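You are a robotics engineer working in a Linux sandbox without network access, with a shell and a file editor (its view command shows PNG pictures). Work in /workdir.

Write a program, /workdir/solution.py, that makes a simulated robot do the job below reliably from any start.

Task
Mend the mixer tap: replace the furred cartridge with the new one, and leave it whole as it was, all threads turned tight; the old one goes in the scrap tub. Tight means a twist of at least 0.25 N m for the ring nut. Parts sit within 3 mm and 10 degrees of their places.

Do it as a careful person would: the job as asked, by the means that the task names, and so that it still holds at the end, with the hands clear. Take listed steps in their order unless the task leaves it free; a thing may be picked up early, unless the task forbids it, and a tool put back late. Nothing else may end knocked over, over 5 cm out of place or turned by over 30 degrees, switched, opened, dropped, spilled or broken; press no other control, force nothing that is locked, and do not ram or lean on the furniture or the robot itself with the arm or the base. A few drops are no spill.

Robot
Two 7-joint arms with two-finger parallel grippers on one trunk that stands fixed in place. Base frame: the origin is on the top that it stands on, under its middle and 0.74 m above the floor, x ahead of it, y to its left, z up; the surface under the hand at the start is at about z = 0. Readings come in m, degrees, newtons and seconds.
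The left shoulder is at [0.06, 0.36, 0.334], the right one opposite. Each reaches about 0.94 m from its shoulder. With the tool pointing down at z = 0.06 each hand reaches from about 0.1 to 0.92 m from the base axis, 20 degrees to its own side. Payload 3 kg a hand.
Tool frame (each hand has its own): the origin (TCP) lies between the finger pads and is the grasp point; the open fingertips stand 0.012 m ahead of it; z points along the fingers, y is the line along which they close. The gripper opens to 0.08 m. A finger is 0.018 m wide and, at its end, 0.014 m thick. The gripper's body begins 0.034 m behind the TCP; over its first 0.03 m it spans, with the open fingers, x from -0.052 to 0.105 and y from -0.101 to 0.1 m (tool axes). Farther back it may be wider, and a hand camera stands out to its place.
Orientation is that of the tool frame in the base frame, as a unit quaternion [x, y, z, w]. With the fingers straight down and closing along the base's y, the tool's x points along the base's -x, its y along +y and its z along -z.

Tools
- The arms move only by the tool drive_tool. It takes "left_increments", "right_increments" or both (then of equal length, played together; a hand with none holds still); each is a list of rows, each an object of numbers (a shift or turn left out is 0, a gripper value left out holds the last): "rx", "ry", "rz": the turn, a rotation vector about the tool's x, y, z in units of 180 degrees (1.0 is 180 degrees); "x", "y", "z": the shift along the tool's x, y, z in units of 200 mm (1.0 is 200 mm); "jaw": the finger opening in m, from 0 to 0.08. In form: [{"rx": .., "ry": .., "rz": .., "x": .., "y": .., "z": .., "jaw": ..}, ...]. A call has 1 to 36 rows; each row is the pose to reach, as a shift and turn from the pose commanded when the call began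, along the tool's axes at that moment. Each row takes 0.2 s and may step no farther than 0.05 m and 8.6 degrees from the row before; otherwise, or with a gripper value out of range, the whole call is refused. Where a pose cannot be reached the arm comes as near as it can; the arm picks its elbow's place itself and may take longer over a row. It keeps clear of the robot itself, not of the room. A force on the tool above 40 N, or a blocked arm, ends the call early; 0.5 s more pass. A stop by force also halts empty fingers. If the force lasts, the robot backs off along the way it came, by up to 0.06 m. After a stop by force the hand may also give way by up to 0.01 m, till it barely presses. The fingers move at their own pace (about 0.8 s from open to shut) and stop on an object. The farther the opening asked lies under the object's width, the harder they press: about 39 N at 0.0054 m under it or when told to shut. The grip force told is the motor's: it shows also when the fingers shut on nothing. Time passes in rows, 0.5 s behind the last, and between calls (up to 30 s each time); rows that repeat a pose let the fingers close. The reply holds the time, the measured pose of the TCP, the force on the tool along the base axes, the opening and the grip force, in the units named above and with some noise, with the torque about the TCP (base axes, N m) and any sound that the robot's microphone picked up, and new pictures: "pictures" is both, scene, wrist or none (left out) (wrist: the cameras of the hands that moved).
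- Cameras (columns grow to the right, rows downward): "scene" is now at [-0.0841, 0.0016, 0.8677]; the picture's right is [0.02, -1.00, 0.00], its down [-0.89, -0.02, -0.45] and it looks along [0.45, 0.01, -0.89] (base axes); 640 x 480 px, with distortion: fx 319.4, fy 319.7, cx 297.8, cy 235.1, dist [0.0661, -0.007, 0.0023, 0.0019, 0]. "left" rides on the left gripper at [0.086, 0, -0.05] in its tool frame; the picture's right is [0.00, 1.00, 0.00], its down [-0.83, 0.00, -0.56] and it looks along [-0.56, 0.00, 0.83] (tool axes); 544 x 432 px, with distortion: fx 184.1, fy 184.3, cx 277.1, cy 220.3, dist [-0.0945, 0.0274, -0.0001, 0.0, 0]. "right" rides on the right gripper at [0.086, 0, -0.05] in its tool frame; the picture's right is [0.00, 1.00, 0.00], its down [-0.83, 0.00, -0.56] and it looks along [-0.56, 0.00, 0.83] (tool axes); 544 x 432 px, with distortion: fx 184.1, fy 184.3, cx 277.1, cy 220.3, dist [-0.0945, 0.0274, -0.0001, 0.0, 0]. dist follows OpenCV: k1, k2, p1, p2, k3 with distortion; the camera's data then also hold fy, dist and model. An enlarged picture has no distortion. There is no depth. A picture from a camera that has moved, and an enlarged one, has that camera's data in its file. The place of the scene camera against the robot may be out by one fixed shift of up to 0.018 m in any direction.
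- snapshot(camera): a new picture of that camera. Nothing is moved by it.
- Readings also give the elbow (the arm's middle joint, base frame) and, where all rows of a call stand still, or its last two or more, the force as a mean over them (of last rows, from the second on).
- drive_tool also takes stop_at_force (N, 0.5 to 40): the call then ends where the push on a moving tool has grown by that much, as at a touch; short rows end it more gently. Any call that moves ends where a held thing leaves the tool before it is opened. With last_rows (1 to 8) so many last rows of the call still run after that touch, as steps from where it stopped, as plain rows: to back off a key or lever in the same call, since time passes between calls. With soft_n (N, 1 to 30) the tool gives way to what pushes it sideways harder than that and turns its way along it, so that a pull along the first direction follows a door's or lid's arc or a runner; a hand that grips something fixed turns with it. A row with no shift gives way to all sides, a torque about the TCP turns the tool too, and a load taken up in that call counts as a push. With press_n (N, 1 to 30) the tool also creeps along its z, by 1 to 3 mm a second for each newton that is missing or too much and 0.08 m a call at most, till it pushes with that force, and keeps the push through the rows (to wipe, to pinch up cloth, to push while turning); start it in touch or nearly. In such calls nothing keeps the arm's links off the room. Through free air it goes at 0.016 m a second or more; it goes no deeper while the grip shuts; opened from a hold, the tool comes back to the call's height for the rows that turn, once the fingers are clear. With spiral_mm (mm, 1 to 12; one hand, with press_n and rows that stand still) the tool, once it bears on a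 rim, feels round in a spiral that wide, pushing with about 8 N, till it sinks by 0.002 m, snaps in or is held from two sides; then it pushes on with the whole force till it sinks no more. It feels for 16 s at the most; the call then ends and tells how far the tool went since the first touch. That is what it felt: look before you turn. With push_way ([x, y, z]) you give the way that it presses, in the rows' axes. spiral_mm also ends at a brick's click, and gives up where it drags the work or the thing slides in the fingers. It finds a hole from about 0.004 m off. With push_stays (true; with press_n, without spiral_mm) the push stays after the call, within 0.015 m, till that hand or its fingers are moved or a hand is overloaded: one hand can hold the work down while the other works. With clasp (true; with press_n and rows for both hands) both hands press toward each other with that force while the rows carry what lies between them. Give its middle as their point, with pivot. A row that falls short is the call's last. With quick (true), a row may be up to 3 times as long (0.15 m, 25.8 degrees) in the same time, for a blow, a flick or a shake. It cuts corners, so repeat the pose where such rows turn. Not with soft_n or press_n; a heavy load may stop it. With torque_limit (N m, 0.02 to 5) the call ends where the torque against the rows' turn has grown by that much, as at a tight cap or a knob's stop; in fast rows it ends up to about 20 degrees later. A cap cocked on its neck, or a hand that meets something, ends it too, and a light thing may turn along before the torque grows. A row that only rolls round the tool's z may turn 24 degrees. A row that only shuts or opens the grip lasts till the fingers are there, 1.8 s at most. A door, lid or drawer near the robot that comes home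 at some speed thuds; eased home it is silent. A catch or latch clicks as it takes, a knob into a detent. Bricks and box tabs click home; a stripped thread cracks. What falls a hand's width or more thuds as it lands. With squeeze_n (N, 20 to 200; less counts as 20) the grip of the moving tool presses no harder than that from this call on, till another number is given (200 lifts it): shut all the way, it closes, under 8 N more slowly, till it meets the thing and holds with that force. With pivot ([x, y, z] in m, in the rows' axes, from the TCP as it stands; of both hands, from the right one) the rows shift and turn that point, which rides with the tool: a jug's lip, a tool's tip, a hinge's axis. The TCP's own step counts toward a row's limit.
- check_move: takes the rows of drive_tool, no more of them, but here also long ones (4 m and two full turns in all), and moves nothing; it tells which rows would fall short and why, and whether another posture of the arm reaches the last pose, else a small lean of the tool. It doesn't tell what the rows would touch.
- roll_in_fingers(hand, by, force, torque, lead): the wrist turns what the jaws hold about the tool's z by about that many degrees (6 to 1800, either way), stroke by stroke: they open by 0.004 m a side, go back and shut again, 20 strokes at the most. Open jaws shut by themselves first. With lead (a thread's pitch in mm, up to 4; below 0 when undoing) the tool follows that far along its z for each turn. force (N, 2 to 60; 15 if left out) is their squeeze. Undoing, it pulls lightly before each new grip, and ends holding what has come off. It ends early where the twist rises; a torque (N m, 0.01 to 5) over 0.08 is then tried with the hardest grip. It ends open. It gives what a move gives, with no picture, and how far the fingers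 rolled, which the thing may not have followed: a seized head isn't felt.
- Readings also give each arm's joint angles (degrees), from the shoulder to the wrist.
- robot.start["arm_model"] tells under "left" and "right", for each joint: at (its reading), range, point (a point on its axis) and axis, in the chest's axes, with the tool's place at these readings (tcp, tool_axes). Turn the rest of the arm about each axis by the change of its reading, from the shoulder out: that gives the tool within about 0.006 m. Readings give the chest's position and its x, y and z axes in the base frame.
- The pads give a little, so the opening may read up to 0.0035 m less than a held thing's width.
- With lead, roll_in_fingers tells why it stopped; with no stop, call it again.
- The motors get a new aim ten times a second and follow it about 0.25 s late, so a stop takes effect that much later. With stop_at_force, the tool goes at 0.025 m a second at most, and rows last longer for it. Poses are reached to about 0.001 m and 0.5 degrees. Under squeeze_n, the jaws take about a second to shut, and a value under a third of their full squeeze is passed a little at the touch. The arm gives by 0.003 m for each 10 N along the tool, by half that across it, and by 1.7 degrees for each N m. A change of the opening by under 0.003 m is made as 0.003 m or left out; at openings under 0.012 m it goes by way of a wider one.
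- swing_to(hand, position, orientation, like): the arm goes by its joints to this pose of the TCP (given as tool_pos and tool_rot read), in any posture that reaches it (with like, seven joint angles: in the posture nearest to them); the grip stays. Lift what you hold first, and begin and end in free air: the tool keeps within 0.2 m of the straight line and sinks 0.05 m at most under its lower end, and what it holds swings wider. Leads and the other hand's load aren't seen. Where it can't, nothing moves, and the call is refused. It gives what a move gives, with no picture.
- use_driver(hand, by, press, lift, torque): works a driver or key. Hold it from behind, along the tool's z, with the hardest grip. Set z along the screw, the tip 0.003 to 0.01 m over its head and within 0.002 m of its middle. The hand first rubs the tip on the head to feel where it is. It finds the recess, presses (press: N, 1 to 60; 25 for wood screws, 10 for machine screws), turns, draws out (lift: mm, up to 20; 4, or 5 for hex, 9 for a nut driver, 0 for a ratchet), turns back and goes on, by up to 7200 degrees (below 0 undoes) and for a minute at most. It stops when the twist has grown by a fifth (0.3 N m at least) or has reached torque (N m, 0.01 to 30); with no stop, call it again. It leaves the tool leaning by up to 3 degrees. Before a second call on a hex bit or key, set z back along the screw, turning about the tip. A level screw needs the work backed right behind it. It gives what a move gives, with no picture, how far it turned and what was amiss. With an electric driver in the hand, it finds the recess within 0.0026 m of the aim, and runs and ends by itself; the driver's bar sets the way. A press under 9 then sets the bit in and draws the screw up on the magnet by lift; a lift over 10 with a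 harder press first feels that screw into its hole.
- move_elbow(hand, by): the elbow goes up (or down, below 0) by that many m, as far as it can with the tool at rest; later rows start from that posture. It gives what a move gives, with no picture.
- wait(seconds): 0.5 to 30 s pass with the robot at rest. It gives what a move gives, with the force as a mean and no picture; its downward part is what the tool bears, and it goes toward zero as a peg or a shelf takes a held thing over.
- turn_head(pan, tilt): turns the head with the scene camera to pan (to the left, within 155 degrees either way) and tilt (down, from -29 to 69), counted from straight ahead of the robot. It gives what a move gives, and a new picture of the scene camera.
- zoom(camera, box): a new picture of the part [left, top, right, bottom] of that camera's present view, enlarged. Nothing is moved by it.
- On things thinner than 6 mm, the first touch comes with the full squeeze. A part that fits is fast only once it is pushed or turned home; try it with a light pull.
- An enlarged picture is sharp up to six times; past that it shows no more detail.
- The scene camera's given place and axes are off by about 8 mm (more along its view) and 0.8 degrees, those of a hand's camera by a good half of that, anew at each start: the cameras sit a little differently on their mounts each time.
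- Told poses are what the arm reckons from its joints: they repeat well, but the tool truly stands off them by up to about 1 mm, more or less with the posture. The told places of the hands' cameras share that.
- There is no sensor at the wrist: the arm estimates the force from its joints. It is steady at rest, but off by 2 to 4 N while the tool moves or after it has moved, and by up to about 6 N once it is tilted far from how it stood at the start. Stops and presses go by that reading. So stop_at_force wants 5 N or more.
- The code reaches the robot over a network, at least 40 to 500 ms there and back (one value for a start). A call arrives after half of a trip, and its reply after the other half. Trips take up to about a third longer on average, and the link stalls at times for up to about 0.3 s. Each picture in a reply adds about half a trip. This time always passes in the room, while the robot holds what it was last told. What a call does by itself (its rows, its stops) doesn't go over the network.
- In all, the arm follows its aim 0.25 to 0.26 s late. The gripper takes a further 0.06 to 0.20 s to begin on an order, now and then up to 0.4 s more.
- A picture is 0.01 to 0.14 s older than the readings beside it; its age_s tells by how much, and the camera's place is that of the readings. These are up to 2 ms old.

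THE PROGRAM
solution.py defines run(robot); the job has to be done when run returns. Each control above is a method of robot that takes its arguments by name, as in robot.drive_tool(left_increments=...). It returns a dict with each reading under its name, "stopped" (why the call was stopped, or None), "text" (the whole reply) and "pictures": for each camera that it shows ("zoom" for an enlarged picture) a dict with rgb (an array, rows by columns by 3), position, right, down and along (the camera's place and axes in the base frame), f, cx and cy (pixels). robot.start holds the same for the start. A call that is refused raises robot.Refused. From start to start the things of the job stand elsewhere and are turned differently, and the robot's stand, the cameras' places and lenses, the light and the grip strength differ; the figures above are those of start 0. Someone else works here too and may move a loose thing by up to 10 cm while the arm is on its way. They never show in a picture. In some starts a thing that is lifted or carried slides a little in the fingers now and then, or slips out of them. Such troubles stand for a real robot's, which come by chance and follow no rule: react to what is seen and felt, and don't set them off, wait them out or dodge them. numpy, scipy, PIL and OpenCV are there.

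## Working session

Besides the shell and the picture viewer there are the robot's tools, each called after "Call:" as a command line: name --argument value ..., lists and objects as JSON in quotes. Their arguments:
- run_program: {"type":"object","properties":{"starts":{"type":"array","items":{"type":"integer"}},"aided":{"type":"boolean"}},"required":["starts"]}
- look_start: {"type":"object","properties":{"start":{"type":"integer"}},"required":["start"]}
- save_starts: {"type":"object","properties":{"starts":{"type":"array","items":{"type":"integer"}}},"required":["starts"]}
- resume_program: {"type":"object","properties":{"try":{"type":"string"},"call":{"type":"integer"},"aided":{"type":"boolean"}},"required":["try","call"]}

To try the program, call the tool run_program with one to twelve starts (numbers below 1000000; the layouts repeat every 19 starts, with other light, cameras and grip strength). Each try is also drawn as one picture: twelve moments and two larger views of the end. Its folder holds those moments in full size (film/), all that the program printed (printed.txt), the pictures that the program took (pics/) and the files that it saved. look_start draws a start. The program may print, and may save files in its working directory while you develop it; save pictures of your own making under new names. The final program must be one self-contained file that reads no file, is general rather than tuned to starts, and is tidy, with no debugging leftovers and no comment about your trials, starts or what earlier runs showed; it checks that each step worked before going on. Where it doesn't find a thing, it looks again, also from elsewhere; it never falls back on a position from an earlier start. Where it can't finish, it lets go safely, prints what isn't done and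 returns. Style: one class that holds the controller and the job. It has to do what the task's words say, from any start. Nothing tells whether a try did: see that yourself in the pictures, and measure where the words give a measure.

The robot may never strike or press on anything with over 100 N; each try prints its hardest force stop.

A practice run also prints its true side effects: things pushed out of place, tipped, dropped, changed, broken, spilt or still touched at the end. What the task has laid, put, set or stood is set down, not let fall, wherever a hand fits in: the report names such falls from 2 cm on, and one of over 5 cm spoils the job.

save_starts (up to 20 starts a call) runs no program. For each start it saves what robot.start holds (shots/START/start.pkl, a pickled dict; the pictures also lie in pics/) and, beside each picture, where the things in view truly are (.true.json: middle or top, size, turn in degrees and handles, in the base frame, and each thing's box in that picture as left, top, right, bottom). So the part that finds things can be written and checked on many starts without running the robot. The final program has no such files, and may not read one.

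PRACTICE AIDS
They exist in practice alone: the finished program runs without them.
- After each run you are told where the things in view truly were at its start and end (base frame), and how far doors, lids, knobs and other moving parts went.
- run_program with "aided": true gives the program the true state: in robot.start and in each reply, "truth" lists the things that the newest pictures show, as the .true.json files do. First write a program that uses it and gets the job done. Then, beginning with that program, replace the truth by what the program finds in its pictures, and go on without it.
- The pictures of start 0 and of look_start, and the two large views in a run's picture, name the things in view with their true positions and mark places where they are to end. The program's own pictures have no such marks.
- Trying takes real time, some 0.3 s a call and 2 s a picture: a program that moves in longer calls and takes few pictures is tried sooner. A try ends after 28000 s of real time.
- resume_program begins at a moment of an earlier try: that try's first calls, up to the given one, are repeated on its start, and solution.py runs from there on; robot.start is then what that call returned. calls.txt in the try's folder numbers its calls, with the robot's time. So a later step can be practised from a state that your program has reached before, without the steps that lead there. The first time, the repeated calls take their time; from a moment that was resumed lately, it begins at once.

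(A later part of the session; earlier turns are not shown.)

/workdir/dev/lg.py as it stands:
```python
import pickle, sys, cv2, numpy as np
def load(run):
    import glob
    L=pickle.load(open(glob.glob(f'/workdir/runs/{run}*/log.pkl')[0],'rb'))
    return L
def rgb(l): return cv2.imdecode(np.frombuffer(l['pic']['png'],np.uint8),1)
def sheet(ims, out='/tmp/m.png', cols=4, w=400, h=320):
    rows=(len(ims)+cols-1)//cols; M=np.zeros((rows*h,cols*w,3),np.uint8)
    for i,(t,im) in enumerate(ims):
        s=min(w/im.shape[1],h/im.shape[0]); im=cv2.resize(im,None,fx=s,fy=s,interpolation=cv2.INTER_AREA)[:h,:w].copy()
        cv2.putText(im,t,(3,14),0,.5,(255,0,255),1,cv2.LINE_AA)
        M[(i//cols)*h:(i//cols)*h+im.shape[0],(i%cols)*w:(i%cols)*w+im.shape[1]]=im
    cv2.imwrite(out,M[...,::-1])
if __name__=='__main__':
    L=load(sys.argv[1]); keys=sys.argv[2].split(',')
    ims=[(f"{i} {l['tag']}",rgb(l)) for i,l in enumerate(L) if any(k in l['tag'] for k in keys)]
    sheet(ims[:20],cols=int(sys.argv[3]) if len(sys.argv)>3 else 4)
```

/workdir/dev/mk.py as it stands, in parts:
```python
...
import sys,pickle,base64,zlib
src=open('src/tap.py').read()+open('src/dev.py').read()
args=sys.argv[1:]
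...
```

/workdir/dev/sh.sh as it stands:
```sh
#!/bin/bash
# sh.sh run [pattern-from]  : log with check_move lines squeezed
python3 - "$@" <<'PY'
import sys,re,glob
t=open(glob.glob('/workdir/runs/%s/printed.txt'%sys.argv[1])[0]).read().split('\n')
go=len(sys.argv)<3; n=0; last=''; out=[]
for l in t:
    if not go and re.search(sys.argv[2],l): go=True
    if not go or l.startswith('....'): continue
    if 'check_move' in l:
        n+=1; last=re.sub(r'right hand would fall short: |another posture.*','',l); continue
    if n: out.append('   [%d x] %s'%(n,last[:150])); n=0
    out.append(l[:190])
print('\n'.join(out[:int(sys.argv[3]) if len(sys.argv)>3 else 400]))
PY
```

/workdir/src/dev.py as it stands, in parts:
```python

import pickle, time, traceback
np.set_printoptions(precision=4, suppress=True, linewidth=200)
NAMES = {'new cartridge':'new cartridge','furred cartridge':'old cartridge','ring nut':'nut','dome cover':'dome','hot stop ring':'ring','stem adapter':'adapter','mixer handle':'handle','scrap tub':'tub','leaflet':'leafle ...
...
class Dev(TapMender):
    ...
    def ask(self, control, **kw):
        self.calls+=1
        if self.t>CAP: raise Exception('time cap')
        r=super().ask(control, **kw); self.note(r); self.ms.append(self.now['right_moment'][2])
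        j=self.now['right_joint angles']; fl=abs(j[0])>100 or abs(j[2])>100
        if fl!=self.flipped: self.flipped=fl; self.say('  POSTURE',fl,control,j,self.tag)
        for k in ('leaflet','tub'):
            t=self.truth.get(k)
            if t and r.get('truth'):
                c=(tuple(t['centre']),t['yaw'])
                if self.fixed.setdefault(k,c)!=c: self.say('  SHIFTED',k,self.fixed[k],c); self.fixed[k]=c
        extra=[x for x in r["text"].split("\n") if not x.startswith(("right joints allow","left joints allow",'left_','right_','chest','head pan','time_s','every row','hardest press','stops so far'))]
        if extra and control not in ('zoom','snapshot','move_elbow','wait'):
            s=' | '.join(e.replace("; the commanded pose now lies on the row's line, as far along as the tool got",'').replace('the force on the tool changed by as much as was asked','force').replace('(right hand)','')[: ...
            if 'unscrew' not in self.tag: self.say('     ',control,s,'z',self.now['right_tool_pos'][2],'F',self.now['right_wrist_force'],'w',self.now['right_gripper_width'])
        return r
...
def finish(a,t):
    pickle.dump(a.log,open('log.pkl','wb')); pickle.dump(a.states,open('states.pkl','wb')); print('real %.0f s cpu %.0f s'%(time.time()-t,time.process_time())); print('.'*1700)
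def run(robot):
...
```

Call:
run_program --starts '[1,2,4,7,8,9,10,16]' --aided true

```text
start 1: the program ran to its end; ended at 5 s after 1 calls; force stops 0; side effects: none; picture: runs/035_start1/film.png
truly, at the start (base frame, m): new cartridge middle [0.273, -0.073, 0.04], turned 28.0 degrees; dome cover middle [0.355, 0.05, 0.135], turned -90.0 degrees; mixer handle middle [0.318, 0.05, 0.174], turned -90.0 degrees; scrap tub top [0.308, -0.241, 0.004], turned 26.0 degrees; leaflet middle [0.567, -0.037, 0.133], turned -96.0 degrees
truly, at the end (base frame, m): new cartridge middle [0.273, -0.073, 0.04], turned 28.0 degrees; dome cover middle [0.355, 0.05, 0.135], turned -90.0 degrees; mixer handle middle [0.318, 0.05, 0.174], turned -90.0 degrees; scrap tub top [0.308, -0.241, 0.004], turned 26.0 degrees
aceback (most recent call last):
  File "solution.py", line 1510, in run
    try: a.mend()
         ~~~~~~^^
  File "solution.py", line 1373, in mend
    self.persist(*step)
    ~~~~~~~~~~~~^^^^^^^
  File "solution.py", line 1468, in persist
    super().persist(step,*a)
    ~~~~~~~~~~~~~~~^^^^^^^^^
  File "solution.py", line 1340, in persist
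    if step(*arguments):
       ~~~~^^^^^^^^^^^^
  File "solution.py", line 1212, in survey
    self.park_left()
    ~~~~~~~~~~~~~~^^
  File "solution.py", line 621, in park_left
    self.ask('drive_tool', left_increments=increments(start, poses))
    ~~~~~~~~^^^^^^^^^^^^^^^^^^^^^^^^^^^^^^^^^^^^^^^^^^^^^^^^^^^^^^^^
  File "solution.py", line 1414, in ask
    c=(tuple(t['centre']),t['yaw'])
             ~^^^^^^^^^^
KeyError: 'centre'

real 3 s cpu 1 s
....................................................................................................................................................................................................................................................................................................................................................................................................................................................................................................................................................................................................................................................................................................................................................................................................................................................................................................................................................................................................................................................................................................................................................................................................................................................................................................................................................................................................................................................................................................................................................................................................................................................................................................................................................................

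start 2: the program ran to its end; ended at 3 s after 1 calls; force stops 0; side effects: none; picture: runs/035_start2/film.png
truly, at the start (base frame, m): new cartridge middle [0.14, -0.027, 0.04], turned 134.0 degrees; dome cover middle [0.255, 0.2, 0.135], turned -90.0 degrees; mixer handle middle [0.218, 0.2, 0.174], turned -90.0 degrees; scrap tub top [0.18, -0.174, 0.004], turned -57.0 degrees; leaflet middle [0.476, 0.27, 0.133], turned -80.0 degrees
truly, at the end (base frame, m): new cartridge middle [0.14, -0.027, 0.04], turned 134.0 degrees; dome cover middle [0.255, 0.2, 0.135], turned -90.0 degrees; mixer handle middle [0.218, 0.2, 0.174], turned -90.0 degrees; scrap tub top [0.18, -0.174, 0.004], turned -57.0 degrees
aceback (most recent call last):
  File "solution.py", line 1510, in run
    try: a.mend()
         ~~~~~~^^
  File "solution.py", line 1373, in mend
    self.persist(*step)
    ~~~~~~~~~~~~^^^^^^^
  File "solution.py", line 1468, in persist
    super().persist(step,*a)
    ~~~~~~~~~~~~~~~^^^^^^^^^
  File "solution.py", line 1340, in persist
    if step(*arguments):
       ~~~~^^^^^^^^^^^^
  File "solution.py", line 1212, in survey
    self.park_left()
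    ~~~~~~~~~~~~~~^^
  File "solution.py", line 621, in park_left
    self.ask('drive_tool', left_increments=increments(start, poses))
    ~~~~~~~~^^^^^^^^^^^^^^^^^^^^^^^^^^^^^^^^^^^^^^^^^^^^^^^^^^^^^^^^
  File "solution.py", line 1414, in ask
    c=(tuple(t['centre']),t['yaw'])
             ~^^^^^^^^^^
KeyError: 'centre'

real 2 s cpu 0 s
....................................................................................................................................................................................................................................................................................................................................................................................................................................................................................................................................................................................................................................................................................................................................................................................................................................................................................................................................................................................................................................................................................................................................................................................................................................................................................................................................................................................................................................................................................................................................................................................................................................................................................................................................................................

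start 4: the program ran to its end; ended at 5 s after 1 calls; force stops 0; side effects: none; picture: runs/035_start4/film.png
truly, at the start (base frame, m): new cartridge middle [0.173, -0.158, 0.04], turned 153.0 degrees; dome cover middle [0.305, 0.05, 0.135], turned -90.0 degrees; mixer handle middle [0.268, 0.05, 0.174], turned -90.0 degrees; scrap tub top [0.318, -0.135, 0.004], turned -79.0 degrees; leaflet middle [0.516, -0.035, 0.133], turned -89.0 degrees
truly, at the end (base frame, m): new cartridge middle [0.173, -0.158, 0.04], turned 153.0 degrees; dome cover middle [0.305, 0.05, 0.135], turned -90.0 degrees; mixer handle middle [0.268, 0.05, 0.174], turned -90.0 degrees; scrap tub top [0.318, -0.135, 0.004], turned -79.0 degrees; leaflet middle [0.516, -0.035, 0.133], turned -89.0 degrees
aceback (most recent call last):
  File "solution.py", line 1510, in run
    try: a.mend()
         ~~~~~~^^
  File "solution.py", line 1373, in mend
    self.persist(*step)
    ~~~~~~~~~~~~^^^^^^^
  File "solution.py", line 1468, in persist
    super().persist(step,*a)
    ~~~~~~~~~~~~~~~^^^^^^^^^
  File "solution.py", line 1340, in persist
    if step(*arguments):
       ~~~~^^^^^^^^^^^^
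  File "solution.py", line 1212, in survey
    self.park_left()
    ~~~~~~~~~~~~~~^^
  File "solution.py", line 621, in park_left
    self.ask('drive_tool', left_increments=increments(start, poses))
    ~~~~~~~~^^^^^^^^^^^^^^^^^^^^^^^^^^^^^^^^^^^^^^^^^^^^^^^^^^^^^^^^
  File "solution.py", line 1414, in ask
    c=(tuple(t['centre']),t['yaw'])
             ~^^^^^^^^^^
KeyError: 'centre'

real 2 s cpu 0 s
....................................................................................................................................................................................................................................................................................................................................................................................................................................................................................................................................................................................................................................................................................................................................................................................................................................................................................................................................................................................................................................................................................................................................................................................................................................................................................................................................................................................................................................................................................................................................................................................................................................................................................................................................................................

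start 7: the program ran to its end; ended at 7 s after 2 calls; force stops 0; side effects: none; picture: runs/035_start7/film.png
truly, at the start (base frame, m): new cartridge middle [0.221, 0.084, 0.04], turned 17.0 degrees; dome cover middle [0.355, 0.2, 0.135], turned -90.0 degrees; mixer handle middle [0.318, 0.2, 0.174], turned -90.0 degrees; scrap tub top [0.267, -0.169, 0.004], turned -107.0 degrees; leaflet middle [0.613, 0.213, 0.133], turned -103.0 degrees; scrap tub middle [0.267, -0.169, 0.02], turned -107.0 degrees
truly, at the end (base frame, m): new cartridge middle [0.221, 0.084, 0.04], turned 17.0 degrees; dome cover middle [0.355, 0.2, 0.135], turned -90.0 degrees; mixer handle middle [0.318, 0.2, 0.174], turned -90.0 degrees; scrap tub top [0.267, -0.169, 0.004], turned -107.0 degrees
tion.py", line 1373, in mend
    self.persist(*step)
    ~~~~~~~~~~~~^^^^^^^
  File "solution.py", line 1468, in persist
    super().persist(step,*a)
    ~~~~~~~~~~~~~~~^^^^^^^^^
  File "solution.py", line 1340, in persist
    if step(*arguments):
       ~~~~^^^^^^^^^^^^
  File "solution.py", line 1213, in survey
    self.drive(np.r_[self.at[:2], max(self.at[2], 0.4), self.at[3:]], [0.5, -0.45, 0.42, 0, 0], jaw=0.08)
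    ~~~~~~~~~~^^^^^^^^^^^^^^^^^^^^^^^^^^^^^^^^^^^^^^^^^^^^^^^^^^^^^^^^^^^^^^^^^^^^^^^^^^^^^^^^^^^^^^^^^^^
  File "solution.py", line 548, in drive
    reply = self.ask('drive_tool', right_increments=increments(self.aim, batch, jaw), **how)
  File "solution.py", line 1414, in ask
    c=(tuple(t['centre']),t['yaw'])
             ~^^^^^^^^^^
KeyError: 'centre'

real 4 s cpu 0 s
....................................................................................................................................................................................................................................................................................................................................................................................................................................................................................................................................................................................................................................................................................................................................................................................................................................................................................................................................................................................................................................................................................................................................................................................................................................................................................................................................................................................................................................................................................................................................................................................................................................................................................................................................................................

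start 8: the program ran to its end; ended at 4 s after 1 calls; force stops 0; side effects: none; picture: runs/035_start8/film.png
truly, at the start (base frame, m): new cartridge middle [0.358, -0.125, 0.04], turned -113.0 degrees; dome cover middle [0.355, 0.1, 0.135], turned -90.0 degrees; mixer handle middle [0.318, 0.1, 0.174], turned -90.0 degrees; scrap tub top [0.213, -0.113, 0.004], turned -74.0 degrees; leaflet middle [0.64, 0.04, 0.133], turned -84.0 degrees
truly, at the end (base frame, m): new cartridge middle [0.358, -0.125, 0.04], turned -113.0 degrees; dome cover middle [0.355, 0.1, 0.135], turned -90.0 degrees; mixer handle middle [0.318, 0.1, 0.174], turned -90.0 degrees; scrap tub top [0.213, -0.113, 0.004], turned -74.0 degrees; leaflet middle [0.64, 0.04, 0.133], turned -84.0 degrees
aceback (most recent call last):
  File "solution.py", line 1510, in run
    try: a.mend()
         ~~~~~~^^
  File "solution.py", line 1373, in mend
    self.persist(*step)
    ~~~~~~~~~~~~^^^^^^^
  File "solution.py", line 1468, in persist
    super().persist(step,*a)
    ~~~~~~~~~~~~~~~^^^^^^^^^
  File "solution.py", line 1340, in persist
    if step(*arguments):
       ~~~~^^^^^^^^^^^^
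  File "solution.py", line 1212, in survey
    self.park_left()
    ~~~~~~~~~~~~~~^^
  File "solution.py", line 621, in park_left
    self.ask('drive_tool', left_increments=increments(start, poses))
    ~~~~~~~~^^^^^^^^^^^^^^^^^^^^^^^^^^^^^^^^^^^^^^^^^^^^^^^^^^^^^^^^
  File "solution.py", line 1414, in ask
    c=(tuple(t['centre']),t['yaw'])
             ~^^^^^^^^^^
KeyError: 'centre'

real 2 s cpu 1 s
....................................................................................................................................................................................................................................................................................................................................................................................................................................................................................................................................................................................................................................................................................................................................................................................................................................................................................................................................................................................................................................................................................................................................................................................................................................................................................................................................................................................................................................................................................................................................................................................................................................................................................................................................................................

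start 9: the program ran to its end; ended at 5 s after 1 calls; force stops 0; side effects: none; picture: runs/035_start9/film.png
truly, at the start (base frame, m): new cartridge middle [0.266, 0.037, 0.04], turned 164.0 degrees; dome cover middle [0.355, 0.1, 0.135], turned -90.0 degrees; mixer handle middle [0.318, 0.1, 0.174], turned -90.0 degrees; scrap tub top [0.369, -0.256, 0.004], turned -64.0 degrees; leaflet middle [0.556, 0.093, 0.133], turned -78.0 degrees
truly, at the end (base frame, m): new cartridge middle [0.266, 0.037, 0.04], turned 164.0 degrees; dome cover middle [0.355, 0.1, 0.135], turned -90.0 degrees; mixer handle middle [0.318, 0.1, 0.174], turned -90.0 degrees; scrap tub top [0.369, -0.256, 0.004], turned -64.0 degrees
aceback (most recent call last):
  File "solution.py", line 1510, in run
    try: a.mend()
         ~~~~~~^^
  File "solution.py", line 1373, in mend
    self.persist(*step)
    ~~~~~~~~~~~~^^^^^^^
  File "solution.py", line 1468, in persist
    super().persist(step,*a)
    ~~~~~~~~~~~~~~~^^^^^^^^^
  File "solution.py", line 1340, in persist
    if step(*arguments):
       ~~~~^^^^^^^^^^^^
  File "solution.py", line 1212, in survey
    self.park_left()
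    ~~~~~~~~~~~~~~^^
  File "solution.py", line 621, in park_left
    self.ask('drive_tool', left_increments=increments(start, poses))
    ~~~~~~~~^^^^^^^^^^^^^^^^^^^^^^^^^^^^^^^^^^^^^^^^^^^^^^^^^^^^^^^^
  File "solution.py", line 1414, in ask
    c=(tuple(t['centre']),t['yaw'])
             ~^^^^^^^^^^
KeyError: 'centre'

real 2 s cpu 0 s
....................................................................................................................................................................................................................................................................................................................................................................................................................................................................................................................................................................................................................................................................................................................................................................................................................................................................................................................................................................................................................................................................................................................................................................................................................................................................................................................................................................................................................................................................................................................................................................................................................................................................................................................................................................

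start 10: the program ran to its end; ended at 3 s after 1 calls; force stops 0; side effects: none; picture: runs/035_start10/film.png
truly, at the start (base frame, m): new cartridge middle [0.262, -0.143, 0.04], turned -176.0 degrees; dome cover middle [0.355, 0.1, 0.135], turned -90.0 degrees; mixer handle middle [0.318, 0.1, 0.174], turned -90.0 degrees; scrap tub top [0.168, 0.101, 0.004], turned 51.0 degrees; leaflet middle [0.562, 0.225, 0.133], turned -80.0 degrees
truly, at the end (base frame, m): new cartridge middle [0.262, -0.143, 0.04], turned -176.0 degrees; dome cover middle [0.355, 0.1, 0.135], turned -90.0 degrees; mixer handle middle [0.318, 0.1, 0.174], turned -90.0 degrees; scrap tub top [0.168, 0.101, 0.004], turned 51.0 degrees
aceback (most recent call last):
  File "solution.py", line 1510, in run
    try: a.mend()
         ~~~~~~^^
  File "solution.py", line 1373, in mend
    self.persist(*step)
    ~~~~~~~~~~~~^^^^^^^
  File "solution.py", line 1468, in persist
    super().persist(step,*a)
    ~~~~~~~~~~~~~~~^^^^^^^^^
  File "solution.py", line 1340, in persist
    if step(*arguments):
       ~~~~^^^^^^^^^^^^
  File "solution.py", line 1212, in survey
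    self.park_left()
    ~~~~~~~~~~~~~~^^
  File "solution.py", line 621, in park_left
    self.ask('drive_tool', left_increments=increments(start, poses))
    ~~~~~~~~^^^^^^^^^^^^^^^^^^^^^^^^^^^^^^^^^^^^^^^^^^^^^^^^^^^^^^^^
  File "solution.py", line 1414, in ask
    c=(tuple(t['centre']),t['yaw'])
             ~^^^^^^^^^^
KeyError: 'centre'

real 2 s cpu 1 s
....................................................................................................................................................................................................................................................................................................................................................................................................................................................................................................................................................................................................................................................................................................................................................................................................................................................................................................................................................................................................................................................................................................................................................................................................................................................................................................................................................................................................................................................................................................................................................................................................................................................................................................................................................................

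start 16: the program ran to its end; ended at 4 s after 1 calls; force stops 0; side effects: none; picture: runs/035_start16/film.png
truly, at the start (base frame, m): new cartridge middle [0.256, 0.149, 0.04], turned 145.0 degrees; dome cover middle [0.355, 0.1, 0.135], turned -90.0 degrees; mixer handle middle [0.318, 0.1, 0.174], turned -90.0 degrees; scrap tub top [0.291, -0.177, 0.004], turned -99.0 degrees; leaflet middle [0.54, 0.189, 0.133], turned -83.0 degrees
truly, at the end (base frame, m): new cartridge middle [0.256, 0.149, 0.04], turned 145.0 degrees; dome cover middle [0.355, 0.1, 0.135], turned -90.0 degrees; mixer handle middle [0.318, 0.1, 0.174], turned -90.0 degrees; scrap tub top [0.291, -0.177, 0.004], turned -99.0 degrees
aceback (most recent call last):
  File "solution.py", line 1510, in run
    try: a.mend()
         ~~~~~~^^
  File "solution.py", line 1373, in mend
    self.persist(*step)
    ~~~~~~~~~~~~^^^^^^^
  File "solution.py", line 1468, in persist
    super().persist(step,*a)
    ~~~~~~~~~~~~~~~^^^^^^^^^
  File "solution.py", line 1340, in persist
    if step(*arguments):
       ~~~~^^^^^^^^^^^^
  File "solution.py", line 1212, in survey
    self.park_left()
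    ~~~~~~~~~~~~~~^^
  File "solution.py", line 621, in park_left
    self.ask('drive_tool', left_increments=increments(start, poses))
    ~~~~~~~~^^^^^^^^^^^^^^^^^^^^^^^^^^^^^^^^^^^^^^^^^^^^^^^^^^^^^^^^
  File "solution.py", line 1414, in ask
    c=(tuple(t['centre']),t['yaw'])
             ~^^^^^^^^^^
KeyError: 'centre'

real 2 s cpu 0 s
....................................................................................................................................................................................................................................................................................................................................................................................................................................................................................................................................................................................................................................................................................................................................................................................................................................................................................................................................................................................................................................................................................................................................................................................................................................................................................................................................................................................................................................................................................................................................................................................................................................................................................................................................................................
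```

```bash
cd /workdir && python - <<'E'
s=open('src/dev.py').read()
s=s.replace("if t and r.get('truth'):","if t and r.get('truth') and 'centre' in t:")
s=s.replace("import pickle, time, traceback\n","import pickle, time, traceback, builtins\nLOG=open('log.txt','w')\ndef print(*a,**k): builtins.print(*a,file=LOG,flush=True)\n")
s=s.replace("; print('.'*1700)","; builtins.print(open('log.txt').read().split('\\n')[-3][:200])")
open('src/dev.py','w').write(s)
E
sed -i 's#printed.txt#log.txt#' dev/sh.sh
cat > dev/ev.sh <<'E'
#!/bin/bash
# ev.sh RUN : events of each start
for d in /workdir/runs/$1_*; do echo "== $(basename $d) $(grep -a STEP $d/log.txt | tail -1 | cut -c1-12)"; grep -ah "Trying\|SLID\|DROPPED\|NOT SEATED\|PUSH HOME\|left the tool\|Could not\|Error\|SHIFTED\|POSTURE\|time cap" $d/log.txt | cut -c1-${2:-130}; done
E
chmod +x dev/ev.sh; rm -rf runs/035_*; python dev/mk.py src/drop.py
```

```text
(no output)
```

Call:
run_program --starts '[1,2,4,7,8,9,10,16]' --aided true

```text
start 1: the program ran to its end; ended at 797 s after 378 calls; force stops 0; side effects: none; picture: runs/036_start1/film.png
truly, at the start (base frame, m): new cartridge middle [0.273, -0.073, 0.04], turned 28.0 degrees; dome cover middle [0.355, 0.05, 0.135], turned -90.0 degrees; mixer handle middle [0.318, 0.05, 0.174], turned -90.0 degrees; scrap tub top [0.308, -0.241, 0.004], turned 26.0 degrees; leaflet middle [0.567, -0.037, 0.133], turned -96.0 degrees
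truly, at the end (base frame, m): new cartridge middle [0.273, -0.073, 0.04], turned 28.0 degrees; hot stop ring middle [0.355, 0.05, 0.158], turned -90.0 degrees; stem adapter middle [0.355, 0.05, 0.171], turned -90.0 degrees; dome cover middle [0.355, 0.05, 0.135], turned -90.0 degrees; mixer handle middle [0.444, 0.077, 0.038], turned -125.0 degrees; furred cartridge middle [0.353, 0.05, 0.134], turned -90.0 degrees; scrap tub top [0.308, -0.241, 0.004], turned 26.0 degrees; scrap tub middle [0.308, -0.241, 0.02], turned 26.0 degrees; leaflet middle [0.573, -0.039, 0.133], turned -97.0 degrees
Could not take off the handle: the handle is nowhere to be seen. Not done: take off the handle, take off the adapter, take off the ring, take off the dome, take off the nut, scrap the old cartridge, f

start 2: the program ran to its end; ended at 792 s after 586 calls; force stops 0; side effects: none; picture: runs/036_start2/film.png
truly, at the start (base frame, m): new cartridge middle [0.14, -0.027, 0.04], turned 134.0 degrees; dome cover middle [0.255, 0.2, 0.135], turned -90.0 degrees; mixer handle middle [0.218, 0.2, 0.174], turned -90.0 degrees; scrap tub top [0.18, -0.174, 0.004], turned -57.0 degrees; leaflet middle [0.476, 0.27, 0.133], turned -80.0 degrees
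truly, at the end (base frame, m): new cartridge middle [0.254, 0.2, 0.134], turned -91.0 degrees; hot stop ring middle [0.255, 0.2, 0.158], turned -89.0 degrees; stem adapter middle [0.291, -0.032, 0.008], turned -60.0 degrees; dome cover middle [0.255, 0.2, 0.135], turned -89.0 degrees; mixer handle middle [0.271, 0.01, 0.018], turned -91.0 degrees; furred cartridge middle [0.174, -0.191, 0.044], turned -49.0 degrees; scrap tub top [0.174, -0.184, 0.004], turned -53.0 degrees; leaflet middle [0.476, 0.27, 0.133], turned -80.0 degrees; scrap tub middle [0.174, -0.184, 0.02], turned -53.0 degrees
Could not fit the adapter: the fingers cannot get at the adapter. Not done: fit the adapter, fit the handle, draw the hand clear.

start 4: the program ran to its end; ended at 542 s after 435 calls; force stops 0; side effects: none; picture: runs/036_start4/film.png
truly, at the start (base frame, m): new cartridge middle [0.173, -0.158, 0.04], turned 153.0 degrees; dome cover middle [0.305, 0.05, 0.135], turned -90.0 degrees; mixer handle middle [0.268, 0.05, 0.174], turned -90.0 degrees; scrap tub top [0.318, -0.135, 0.004], turned -79.0 degrees; leaflet middle [0.516, -0.035, 0.133], turned -89.0 degrees
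truly, at the end (base frame, m): 
Could not take off the dome: the arm was stopped on its way: stopped in row 2 (right hand): the arm was blocked (hand on something outside); the commanded pose is now the measured one. Not done: take

start 7: the program ran to its end; ended at 828 s after 544 calls; force stops 0; side effects: pressed on utility south with the arm or base; picture: runs/036_start7/film.png
truly, at the start (base frame, m): new cartridge middle [0.221, 0.084, 0.04], turned 17.0 degrees; dome cover middle [0.355, 0.2, 0.135], turned -90.0 degrees; mixer handle middle [0.318, 0.2, 0.174], turned -90.0 degrees; scrap tub top [0.267, -0.169, 0.004], turned -107.0 degrees; leaflet middle [0.613, 0.213, 0.133], turned -103.0 degrees; scrap tub middle [0.267, -0.169, 0.02], turned -107.0 degrees
truly, at the end (base frame, m): new cartridge middle [0.353, 0.2, 0.135], turned -90.0 degrees; hot stop ring middle [0.416, -0.08, 0.005], turned -30.0 degrees; stem adapter middle [0.476, -0.11, 0.008], turned -120.0 degrees; ring nut middle [0.355, 0.2, 0.134], turned -105.0 degrees; dome cover middle [0.466, -0.235, 0.017], turned -87.0 degrees; mixer handle middle [0.317, -0.006, 0.018], turned -89.0 degrees; furred cartridge middle [0.273, -0.155, 0.044], turned -49.0 degrees; scrap tub top [0.267, -0.169, 0.004], turned -107.0 degrees; scrap tub middle [0.267, -0.169, 0.02], turned -107.0 degrees
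Could not fit the dome: the arm was stopped on its way: stopped in row 3 (right hand): the arm was blocked (hand on something outside); the commanded pose is now the measured one. Not done: fit the do

start 8: the program ran to its end; ended at 2380 s after 1472 calls; force stops 0; side effects: mx furred was dropped, not set down; picture: runs/036_start8/film.png
truly, at the start (base frame, m): new cartridge middle [0.358, -0.125, 0.04], turned -113.0 degrees; dome cover middle [0.355, 0.1, 0.135], turned -90.0 degrees; mixer handle middle [0.318, 0.1, 0.174], turned -90.0 degrees; scrap tub top [0.213, -0.113, 0.004], turned -74.0 degrees; leaflet middle [0.64, 0.04, 0.133], turned -84.0 degrees
truly, at the end (base frame, m): 
Could not fit the nut: the nut does not go onto its seat. Not done: fit the nut, fit the dome, fit the ring, fit the adapter, fit the handle, draw the hand clear.

start 9: the program ran to its end; ended at 578 s after 376 calls; force stops 0; side effects: none; picture: runs/036_start9/film.png
truly, at the start (base frame, m): new cartridge middle [0.266, 0.037, 0.04], turned 164.0 degrees; dome cover middle [0.355, 0.1, 0.135], turned -90.0 degrees; mixer handle middle [0.318, 0.1, 0.174], turned -90.0 degrees; scrap tub top [0.369, -0.256, 0.004], turned -64.0 degrees; leaflet middle [0.556, 0.093, 0.133], turned -78.0 degrees
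truly, at the end (base frame, m): new cartridge middle [0.266, 0.037, 0.04], turned 164.0 degrees; hot stop ring middle [0.137, 0.308, 0.012], turned -105.0 degrees; stem adapter middle [0.46, -0.004, 0.008], turned -153.0 degrees; dome cover middle [0.355, 0.1, 0.135], turned -90.0 degrees; mixer handle middle [0.302, -0.094, 0.018], turned -91.0 degrees; furred cartridge middle [0.353, 0.1, 0.134], turned -90.0 degrees; scrap tub top [0.369, -0.256, 0.004], turned -64.0 degrees; scrap tub middle [0.369, -0.256, 0.02], turned -64.0 degrees; leaflet middle [0.556, 0.093, 0.133], turned -78.0 degrees
Could not take off the ring: the ring is nowhere to be seen. Not done: take off the ring, take off the dome, take off the nut, scrap the old cartridge, fit the new cartridge, fit the nut, fit the dome

start 10: the program ran to its end; ended at 596 s after 403 calls; force stops 0; side effects: pressed on utility south with the arm or base; picture: runs/036_start10/film.png
truly, at the start (base frame, m): new cartridge middle [0.262, -0.143, 0.04], turned -176.0 degrees; dome cover middle [0.355, 0.1, 0.135], turned -90.0 degrees; mixer handle middle [0.318, 0.1, 0.174], turned -90.0 degrees; scrap tub top [0.168, 0.101, 0.004], turned 51.0 degrees; leaflet middle [0.562, 0.225, 0.133], turned -80.0 degrees
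truly, at the end (base frame, m): 
Could not take off the ring: the arm was stopped on its way: stopped in row 3 (right hand): the arm was blocked (hand on something outside); the commanded pose is now the measured one. Not done: take

start 16: the program ran to its end; ended at 273 s after 258 calls; force stops 0; side effects: none; picture: runs/036_start16/film.png
truly, at the start (base frame, m): new cartridge middle [0.256, 0.149, 0.04], turned 145.0 degrees; dome cover middle [0.355, 0.1, 0.135], turned -90.0 degrees; mixer handle middle [0.318, 0.1, 0.174], turned -90.0 degrees; scrap tub top [0.291, -0.177, 0.004], turned -99.0 degrees; leaflet middle [0.54, 0.189, 0.133], turned -83.0 degrees
truly, at the end (base frame, m): new cartridge middle [0.256, 0.149, 0.04], turned 145.0 degrees; hot stop ring middle [0.355, 0.1, 0.158], turned -90.0 degrees; stem adapter middle [0.518, -0.26, 0.008], turned -90.0 degrees; dome cover middle [0.355, 0.1, 0.135], turned -90.0 degrees; mixer handle middle [0.202, -0.068, 0.018], turned -30.0 degrees; furred cartridge middle [0.353, 0.1, 0.134], turned -90.0 degrees; scrap tub top [0.291, -0.177, 0.004], turned -99.0 degrees; scrap tub middle [0.291, -0.177, 0.02], turned -99.0 degrees
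Could not take off the adapter: the arm was stopped on its way: out of reach. Not done: take off the adapter, take off the ring, take off the dome, take off the nut, scrap the old cartridge, fit the n
```

```bash
cd /workdir; dev/ev.sh 036 170
```

```text
== 036_start1   73.9 #57 S
 101.4 #77   SHIFTED leaflet ((0.567, -0.037, 0.133), -96.0) ((0.573, -0.039, 0.133), -97.0)
 103.8 #78   DROPPED ('handle', 'set_down') [ 0.3617  0.1389  0.1983  0.1299 -0.051 ]
Trying again: the handle slipped out of the fingers.
Trying again: the handle is nowhere to be seen.
Trying again: the handle is nowhere to be seen.
Trying again: the handle is nowhere to be seen.
Trying again: the handle is nowhere to be seen.
Trying again: the handle is nowhere to be seen.
Could not take off the handle: the handle is nowhere to be seen. Not done: take off the handle, take off the adapter, take off the ring, take off the dome, take off the n
== 036_start10  477.2 #294 
  87.3 #78   DROPPED ('handle', 'set_down') [ 0.3747  0.0351  0.2109 -0.2216 -0.0001]
Trying again: the handle slipped out of the fingers.
 152.9 #114   SLID [-0.4  0.   0.2] [0.4 0.2 1.4]
 499.5 #312   DROPPED ('ring', 'set_down') [ 0.5407 -0.1256  0.0843 -0.0184 -0.1014]
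Trying again: the ring slipped out of the fingers.
Trying again: the arm was stopped on its way: stopped in row 11 (right hand): the arm was blocked (hand on something outside); the commanded pose is now the measured one.
Trying again: the arm was stopped on its way: stopped in row 5 (right hand): the arm was blocked (hand on something outside); the commanded pose is now the measured one.
Trying again: the arm was stopped on its way: stopped in row 5 (right hand): the arm was blocked (hand on something outside); the commanded pose is now the measured one.
Trying again: the arm was stopped on its way: stopped in row 3 (right hand): the arm was blocked (hand on something outside); the commanded pose is now the measured one.
Trying again: the arm was stopped on its way: stopped in row 3 (right hand): the arm was blocked (hand on something outside); the commanded pose is now the measured one.
Could not take off the ring: the arm was stopped on its way: stopped in row 3 (right hand): the arm was blocked (hand on something outside); the commanded pose is now the
== 036_start16   83.3 #75 S
 103.3 #93   DROPPED ('adapter', 'set_down') [ 0.3175 -0.025   0.1008 49.5837  0.0943]
Trying again: the adapter slipped out of the fingers.
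 181.2 #161   SLID [13.4  0.5 11.2] [-0.   0.6  0. ]
Trying again: the arm was stopped on its way: out of reach.
Trying again: the arm was stopped on its way: out of reach.
Trying again: the arm was stopped on its way: out of reach.
Trying again: the arm was stopped on its way: out of reach.
Trying again: the arm was stopped on its way: out of reach.
Could not take off the adapter: the arm was stopped on its way: out of reach. Not done: take off the adapter, take off the ring, take off the dome, take off the nut, scra
== 036_start2  733.5 #513 
 318.8 #228   DROPPED ('nut', 'set_down') [ 0.3294 -0.1106  0.06   22.4566 -0.    ]
Trying again: the nut slipped out of the fingers.
 352.4 #257   SHIFTED tub ((0.18, -0.174, 0.02), -57.0) ((0.174, -0.184, 0.02), -53.0)
 354.0 #258   DROPPED ('old cartridge', 'set_down') [ 0.2028 -0.1346  0.1093 52.7952 15.2642]
Trying again: the old cartridge slipped out of the fingers.
 762.7 #546   DROPPED ('adapter', 'insert') [ 0.2699  0.0352  0.0856 46.5738 -0.0073]
Trying again: the adapter slipped out of the fingers.
Trying again: the fingers cannot get at the adapter.
Trying again: the fingers cannot get at the adapter.
Trying again: the fingers cannot get at the adapter.
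Trying again: the fingers cannot get at the adapter.
Trying again: the fingers cannot get at the adapter.
Could not fit the adapter: the fingers cannot get at the adapter. Not done: fit the adapter, fit the handle, draw the hand clear.
== 036_start4  389.8 #315 
 154.0 #120   DROPPED ('adapter', 'set_down') [ 0.3626 -0.1393  0.0841 -0.4299  0.0946]
Trying again: the adapter slipped out of the fingers.
 319.8 #258   SLID [ 6.8 -0.   1.3] [-0.  21.8 -0. ]
 325.8 #265   SLID [-3.7  0.1  0.4] [ 0.  -9.9  0. ]
 331.7 #272   SLID [-2.8 -0.1  2.3] [-0.  -2.8  0. ]
 337.9 #279   SLID [2.3 0.1 1. ] [-0.  12.7 -0. ]
Trying again: there is no place to set the adapter down.
 414.1 #332   SHIFTED tub ((0.318, -0.135, 0.02), -79.0) ((0.318, -0.14, 0.02), -79.0)
 416.1 #333   SHIFTED tub ((0.318, -0.14, 0.02), -79.0) ((0.318, -0.141, 0.02), -79.0)
 416.1 #333   DROPPED ('dome', 'set_down') [ 0.3221 -0.0867  0.1523 -0.3635 -0.0604]
Trying again: the dome slipped out of the fingers.
 455.6 #363   SHIFTED tub ((0.318, -0.141, 0.02), -79.0) ((0.318, -0.142, 0.02), -79.0)
 468.8 #373   SLID [4.5 0.9 7.7] [-0.  -7.9 -0. ]
 474.6 #378   SLID [ 1.3 -0.1 -1.5] [ 0.  -1.9  0.1]
Trying again: the arm was stopped on its way: stopped in row 16 (right hand): the arm was blocked (hand on something outside); the commanded pose is now the measured one.
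Trying again: the arm was stopped on its way: stopped in row 2 (right hand): the arm was blocked (hand on something outside); the commanded pose is now the measured one.
Trying again: the arm was stopped on its way: stopped in row 2 (right hand): the arm was blocked (hand on something outside); the commanded pose is now the measured one.
Trying again: the arm was stopped on its way: stopped in row 2 (right hand): the arm was blocked (hand on something outside); the commanded pose is now the measured one.
Trying again: the arm was stopped on its way: stopped in row 2 (right hand): the arm was blocked (hand on something outside); the commanded pose is now the measured one.
Could not take off the dome: the arm was stopped on its way: stopped in row 2 (right hand): the arm was blocked (hand on something outside); the commanded pose is now the
== 036_start7  679.8 #423 
 120.0 #96   DROPPED ('adapter', 'set_down') [ 0.415   0.0451  0.1412 30.6861  0.0012]
Trying again: the adapter slipped out of the fingers.
Trying again: the adapter does not show in the fingers as it should.
 159.6 #131   SLID [-0.3  0.3  6.2] [-0.   2.5  0. ]
 709.9 #448   DROPPED ('dome', 'insert') [ 0.3874 -0.0056  0.0719  0.6783 -0.0527]
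Trying again: the dome slipped out of the fingers.
Trying again: the arm was stopped on its way: stopped in row 11 (right hand): the arm was blocked (hand on something outside); the commanded pose is now the measured one.
Trying again: the arm was stopped on its way: stopped in row 3 (right hand): the arm was blocked (hand on something outside); the commanded pose is now the measured one.
Trying again: the arm was stopped on its way: stopped in row 3 (right hand): the arm was blocked (hand on something outside); the commanded pose is now the measured one.
Trying again: the arm was stopped on its way: stopped in row 3 (right hand): the arm was blocked (hand on something outside); the commanded pose is now the measured one.
Trying again: the arm was stopped on its way: stopped in row 3 (right hand): the arm was blocked (hand on something outside); the commanded pose is now the measured one.
Could not fit the dome: the arm was stopped on its way: stopped in row 3 (right hand): the arm was blocked (hand on something outside); the commanded pose is now the meas
== 036_start8  933.8 #752 
  86.1 #76   DROPPED ('handle', 'set_down') [ 0.4276 -0.118   0.0878 -0.6292  0.1582]
Trying again: the handle slipped out of the fingers.
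 188.6 #146       drive_tool heard: thud | stopped in row 9 : the held thing left the tool; the commanded pose is now the measured one z 0.1489 F [-1.7, 0.4, -1.6] w 0.0
Trying again: the dome slipped out of the fingers.
 338.2 #230   DROPPED ('nut', 'set_down') [ 0.3548 -0.0702  0.106  93.8006 -0.    ]
Trying again: the nut slipped out of the fingers.
 373.9 #261   DROPPED ('old cartridge', 'set_down') [ 0.3053  0.0339  0.2049 18.9564 -0.0384]
Trying again: the old cartridge slipped out of the fingers.
Trying again: the old cartridge is nowhere to be seen.
Trying again: the old cartridge is nowhere to be seen.
Trying again: the old cartridge is nowhere to be seen.
Trying again: the fingers cannot get at the old cartridge.
 799.2 #635   POSTURE True drive_tool [-17.8, -39.8, 100.6, 166.0, 83.5, 39.6, -54.3] ['set_down']
 805.0 #638   POSTURE False drive_tool [-1.0, -44.5, 79.6, 169.4, 69.7, 47.5, -45.4] ['set_down']
 899.3 #728   POSTURE True drive_tool [-19.3, -40.9, 103.0, 165.5, 85.7, 39.7, -85.5] ['pick']
 902.6 #731   POSTURE False drive_tool [-15.3, -40.5, 98.2, 166.6, 82.3, 40.4, -83.3] ['pick']
 910.5 #736   POSTURE True move_elbow [-92.0, -10.8, 149.1, 126.8, 7.9, 44.2, 7.5] ['insert']
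Trying again: the nut does not turn tight.
1316.6 #915   SLID [ 4.4 -0.  -7.9] [ 0.   2.9 -0. ]
Trying again: the nut does not go onto its seat.
Trying again: the nut does not turn tight.
1791.4 #1143   SLID [ 5.3  0.3 -8.4] [-0.   6.7  0. ]
1801.2 #1150   SLID [-0.9  0.  -0.1] [-0.  -4.2 -0. ]
Trying again: the nut does not turn tight.
2215.4 #1345   SLID [ 3.9 -0.1 -8. ] [ 0.   2.4 -0. ]
2223.2 #1352   SLID [ 0.4  0.3 -0.6] [-0.  -0.8 -0. ]
Trying again: the nut does not go onto its seat.
2293.7 #1406   SLID [-1.2 -0.   4.6] [-0. -2.  0.]
Trying again: the nut does not go onto its seat.
2365.7 #1460   SLID [-0.1  0.  -0.4] [ 0.  -0.5 -0. ]
Could not fit the nut: the nut does not go onto its seat. Not done: fit the nut, fit the dome, fit the ring, fit the adapter, fit the handle, draw the hand clear.
== 036_start9  177.8 #108 
 157.2 #96   DROPPED ('adapter', 'set_down') [ 0.3054  0.0505  0.2021 17.0036 -0.0344]
Trying again: the adapter slipped out of the fingers.
 210.2 #126   DROPPED ('ring', 'set_down') [ 0.2889  0.034   0.1653 10.9824 -0.0912]
Trying again: the ring slipped out of the fingers.
Trying again: the ring is nowhere to be seen.
Trying again: the ring is nowhere to be seen.
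Trying again: the ring is nowhere to be seen.
Trying again: the ring is nowhere to be seen.
Trying again: the ring is nowhere to be seen.
Could not take off the ring: the ring is nowhere to be seen. Not done: take off the ring, take off the dome, take off the nut, scrap the old cartridge, fit the new cartri
```

```bash
cd /workdir && dev/sh.sh 036_start1 'STEP take_off handle' 32; echo; dev/sh.sh 036_start10 'DROPPED..\(.ring|DROPPED \(.ring' 30
```

```text
  73.9 #57 STEP take_off handle
  73.9 #58   grasp handle [0.     0.     0.0698] [ 0.3551  0.05    0.231   0.1421 -0.    ]
  80.4 #61   look handle q 0.69 at [0.3548 0.0501 0.156 ] yaw -0.0 tilt 0.0 | err [ 0.3  0.1 -0. ] yaw -0 tilt 0
  92.0 #69   hold handle q 0.66 seen-grasp [ 0.   0.1 -0.1] pitch 0.2  err [0.6 0.  0. ] yaw 0 tilt 0
  94.3 #70       drive_tool heard: pop z 0.1878 F [0.0, -0.3, -3.3] w 0.0457
 101.4 #77   SHIFTED leaflet ((0.567, -0.037, 0.133), -96.0) ((0.573, -0.039, 0.133), -97.0)
 101.4 #77       drive_tool heard: thud z 0.1976 F [-1.1, -1.7, 0.1] w 0.08
 103.8 #78   DROPPED ('handle', 'set_down') [ 0.3617  0.1389  0.1983  0.1299 -0.051 ]
Trying again: the handle slipped out of the fingers.
 113.9 #87   sift handle [[0.44, 0.085]] -> []
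 124.5 #93   sift handle [[0.445, 0.095], [0.04, -0.215]] -> []
 142.8 #98   sift handle [[0.445, 0.07]] -> []
   [11 x]  142.8 #109       check_move row 5, 6, 7, 8, 9, 10, 11, 12, 13, 14, 15, 16 (row 5: the arm is stretched; short by 0.002 m and 8.0 degrees; 
 165.9 #115   sift handle [[0.43, 0.075]] -> []
 178.1 #120   sift handle [[0.425, 0.125]] -> []
 189.6 #126   sift handle [[0.47, 0.05], [0.04, -0.215]] -> []
 207.3 #131   sift handle [[0.46, 0.065]] -> []
 218.5 #135   sift handle [] -> []
 223.6 #139   sift handle [[0.311, -0.241]] -> []
Trying again: the handle is nowhere to be seen.
 233.8 #145   sift handle [[0.44, 0.085]] -> []
 243.7 #151   sift handle [[0.445, 0.095], [0.04, -0.21]] -> []
   [5 x]  243.7 #156       check_move row 6, 7 (row 6: the arm would meet the other arm; short by 0.005 m and 1.0 degrees; no clear posture reaches the last po
 267.3 #161   sift handle [[0.445, 0.07]] -> []
 278.2 #166   sift handle [[0.435, 0.07]] -> []
 289.4 #171   sift handle [[0.43, 0.125]] -> []
 300.6 #178   sift handle [[0.47, 0.05], [0.04, -0.215], [0.305, -0.245]] -> []
 324.1 #184   sift handle [[0.46, 0.065], [0.435, -0.02]] -> []
 342.8 #188   sift handle [] -> []
 347.8 #192   sift handle [[0.311, -0.241]] -> []
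Trying again: the handle is nowhere to be seen.
 358.6 #199   sift handle [[0.44, 0.085], [0.04, -0.155]] -> []

 499.5 #312   DROPPED ('ring', 'set_down') [ 0.5407 -0.1256  0.0843 -0.0184 -0.1014]
Trying again: the ring slipped out of the fingers.
 506.6 #319   sift ring [[0.53, -0.105], [0.425, 0.08]] -> [(np.float64(0.7), [0.532, -0.1, 0.012], 90)]
 512.7 #325   inspect ring [ 0.5331 -0.1046  0.    ] NOT SEEN q 0.43 {'name': 'hot stop ring', 'centre': [0.534, -0.106, 0.012], 'size': [0.025, 0.024, 0.01], 'yaw': 13.0, 'tilt': 90, 'foot_
 516.9 #330   sift ring [[0.535, -0.105], [0.425, 0.1]] -> [(np.float64(0.72), [0.535, -0.11, 0.012], 90)]
 521.7 #334   inspect ring [ 0.5335 -0.105   0.    ] q 0.80 at [ 0.5346 -0.1103  0.0122] yaw 103.1 tilt 90.0 | err [-0.5  0.5  0.2] yaw 0 tilt 90
 524.4 #338   inspect ring [ 0.5335 -0.1055  0.    ] q 0.87 at [ 0.5345 -0.1107  0.0122] yaw 103.0 tilt 90.0 | err [-0.6  0.2  0.2] yaw 0 tilt 90
 524.4 #339   grasp ring [0.    0.    0.048] [  0.5334  -0.1058   0.0644 103.0403  -0.    ]
 530.4 #342   look ring q 0.82 at [ 0.5343 -0.1107  0.0115] yaw 103.0 tilt 90.0 | err [-0.8  0.1 -0.5] yaw -0 tilt 90
 535.7 #346   hold ring q 0.80 seen-grasp [ 0.2 -0.1 -0.3] pitch 90.4  err [-0.   0.1 -0.5] yaw -0 tilt 90
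 543.7 #353   hold ring q 0.84 seen-grasp [ 0.  -0.2 -0.2] pitch 90.4  err [-0.5 -0.  -0.7] yaw 0 tilt 90
 548.7 #355   descend True over -0.6 side [0. 0.] [ 0.625  -0.215   0.0129  0.     -0.0896]
 555.5 #362   inspect ring [ 0.6248 -0.215   0.    ] q 0.87 at [ 0.6296 -0.2155  0.0122] yaw 179.9 tilt 90.0 | err [-0.4  0.5  0.2] yaw 180 tilt 90
 559.3 #367   inspect ring [ 0.6246 -0.2155  0.    ] q 0.90 at [ 0.6296 -0.2154  0.0122] yaw 179.9 tilt 90.0 | err [-0.4  0.6  0.2] yaw 180 tilt 90
 559.3 #368   grasp ring [180.    -30.      0.048] [  0.6246  -0.2154   0.0644  -0.1246 -30.    ]
 562.8 #371   look ring q 0.91 at [ 0.6296 -0.2154  0.0118] yaw 180.0 tilt 90.0 | err [-0.4  0.6 -0.2] yaw 180 tilt 90
 571.2 #378   hold ring q 0.83 seen-grasp [ 0.7 -0.1  0.7] pitch 53.1  err [-0.4 -0.2 -0.2] yaw 180 tilt 90
 578.7 #383       drive_tool the right wrist leant on something, up to 599 N | stopped in row 11 : the arm was blocked (hand on something outside); the commanded pose is now the measured one
Trying again: the arm was stopped on its way: stopped in row 11 (right hand): the arm was blocked (hand on something outside); the commanded pose is now the measured one.
 581.7 #386       drive_tool the right wrist leant on something, up to 51 N | stopped in row 5 : the arm was blocked (hand on something outside); the commanded pose is now the measured one z
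Trying again: the arm was stopped on its way: stopped in row 5 (right hand): the arm was blocked (hand on something outside); the commanded pose is now the measured one.
 584.2 #389       drive_tool the right wrist leant on something, up to 54 N | stopped in row 5 : the arm was blocked (hand on something outside); the commanded pose is now the measured one z
Trying again: the arm was stopped on its way: stopped in row 5 (right hand): the arm was blocked (hand on something outside); the commanded pose is now the measured one.
 585.9 #392       drive_tool the right wrist leant on something, up to 41 N | stopped in row 3 : the arm was blocked (hand on something outside); the commanded pose is now the measured one z
Trying again: the arm was stopped on its way: stopped in row 3 (right hand): the arm was blocked (hand on something outside); the commanded pose is now the measured one.
 587.7 #395       drive_tool the right wrist leant on something, up to 34 N | stopped in row 3 : the arm was blocked (hand on something outside); the commanded pose is now the measured one z
Trying again: the arm was stopped on its way: stopped in row 3 (right hand): the arm was blocked (hand on something outside); the commanded pose is now the measured one.
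 589.4 #398       drive_tool the right wrist leant on something, up to 36 N | stopped in row 3 : the arm was blocked (hand on something outside); the commanded pose is now the measured one z
 590.5 #399       drive_tool the right wrist leant on something, up to 59 N | stopped in row 3 : the arm was blocked (hand on something outside); the commanded pose is now the measured one z
 591.5 #400       drive_tool the right wrist leant on something, up to 41 N | stopped in row 2 : the arm was blocked (hand on something outside); the commanded pose is now the measured one z
```

```bash
cd /workdir && python dev/q.py 036_start1 76 112
```

```text
7 pictures
```

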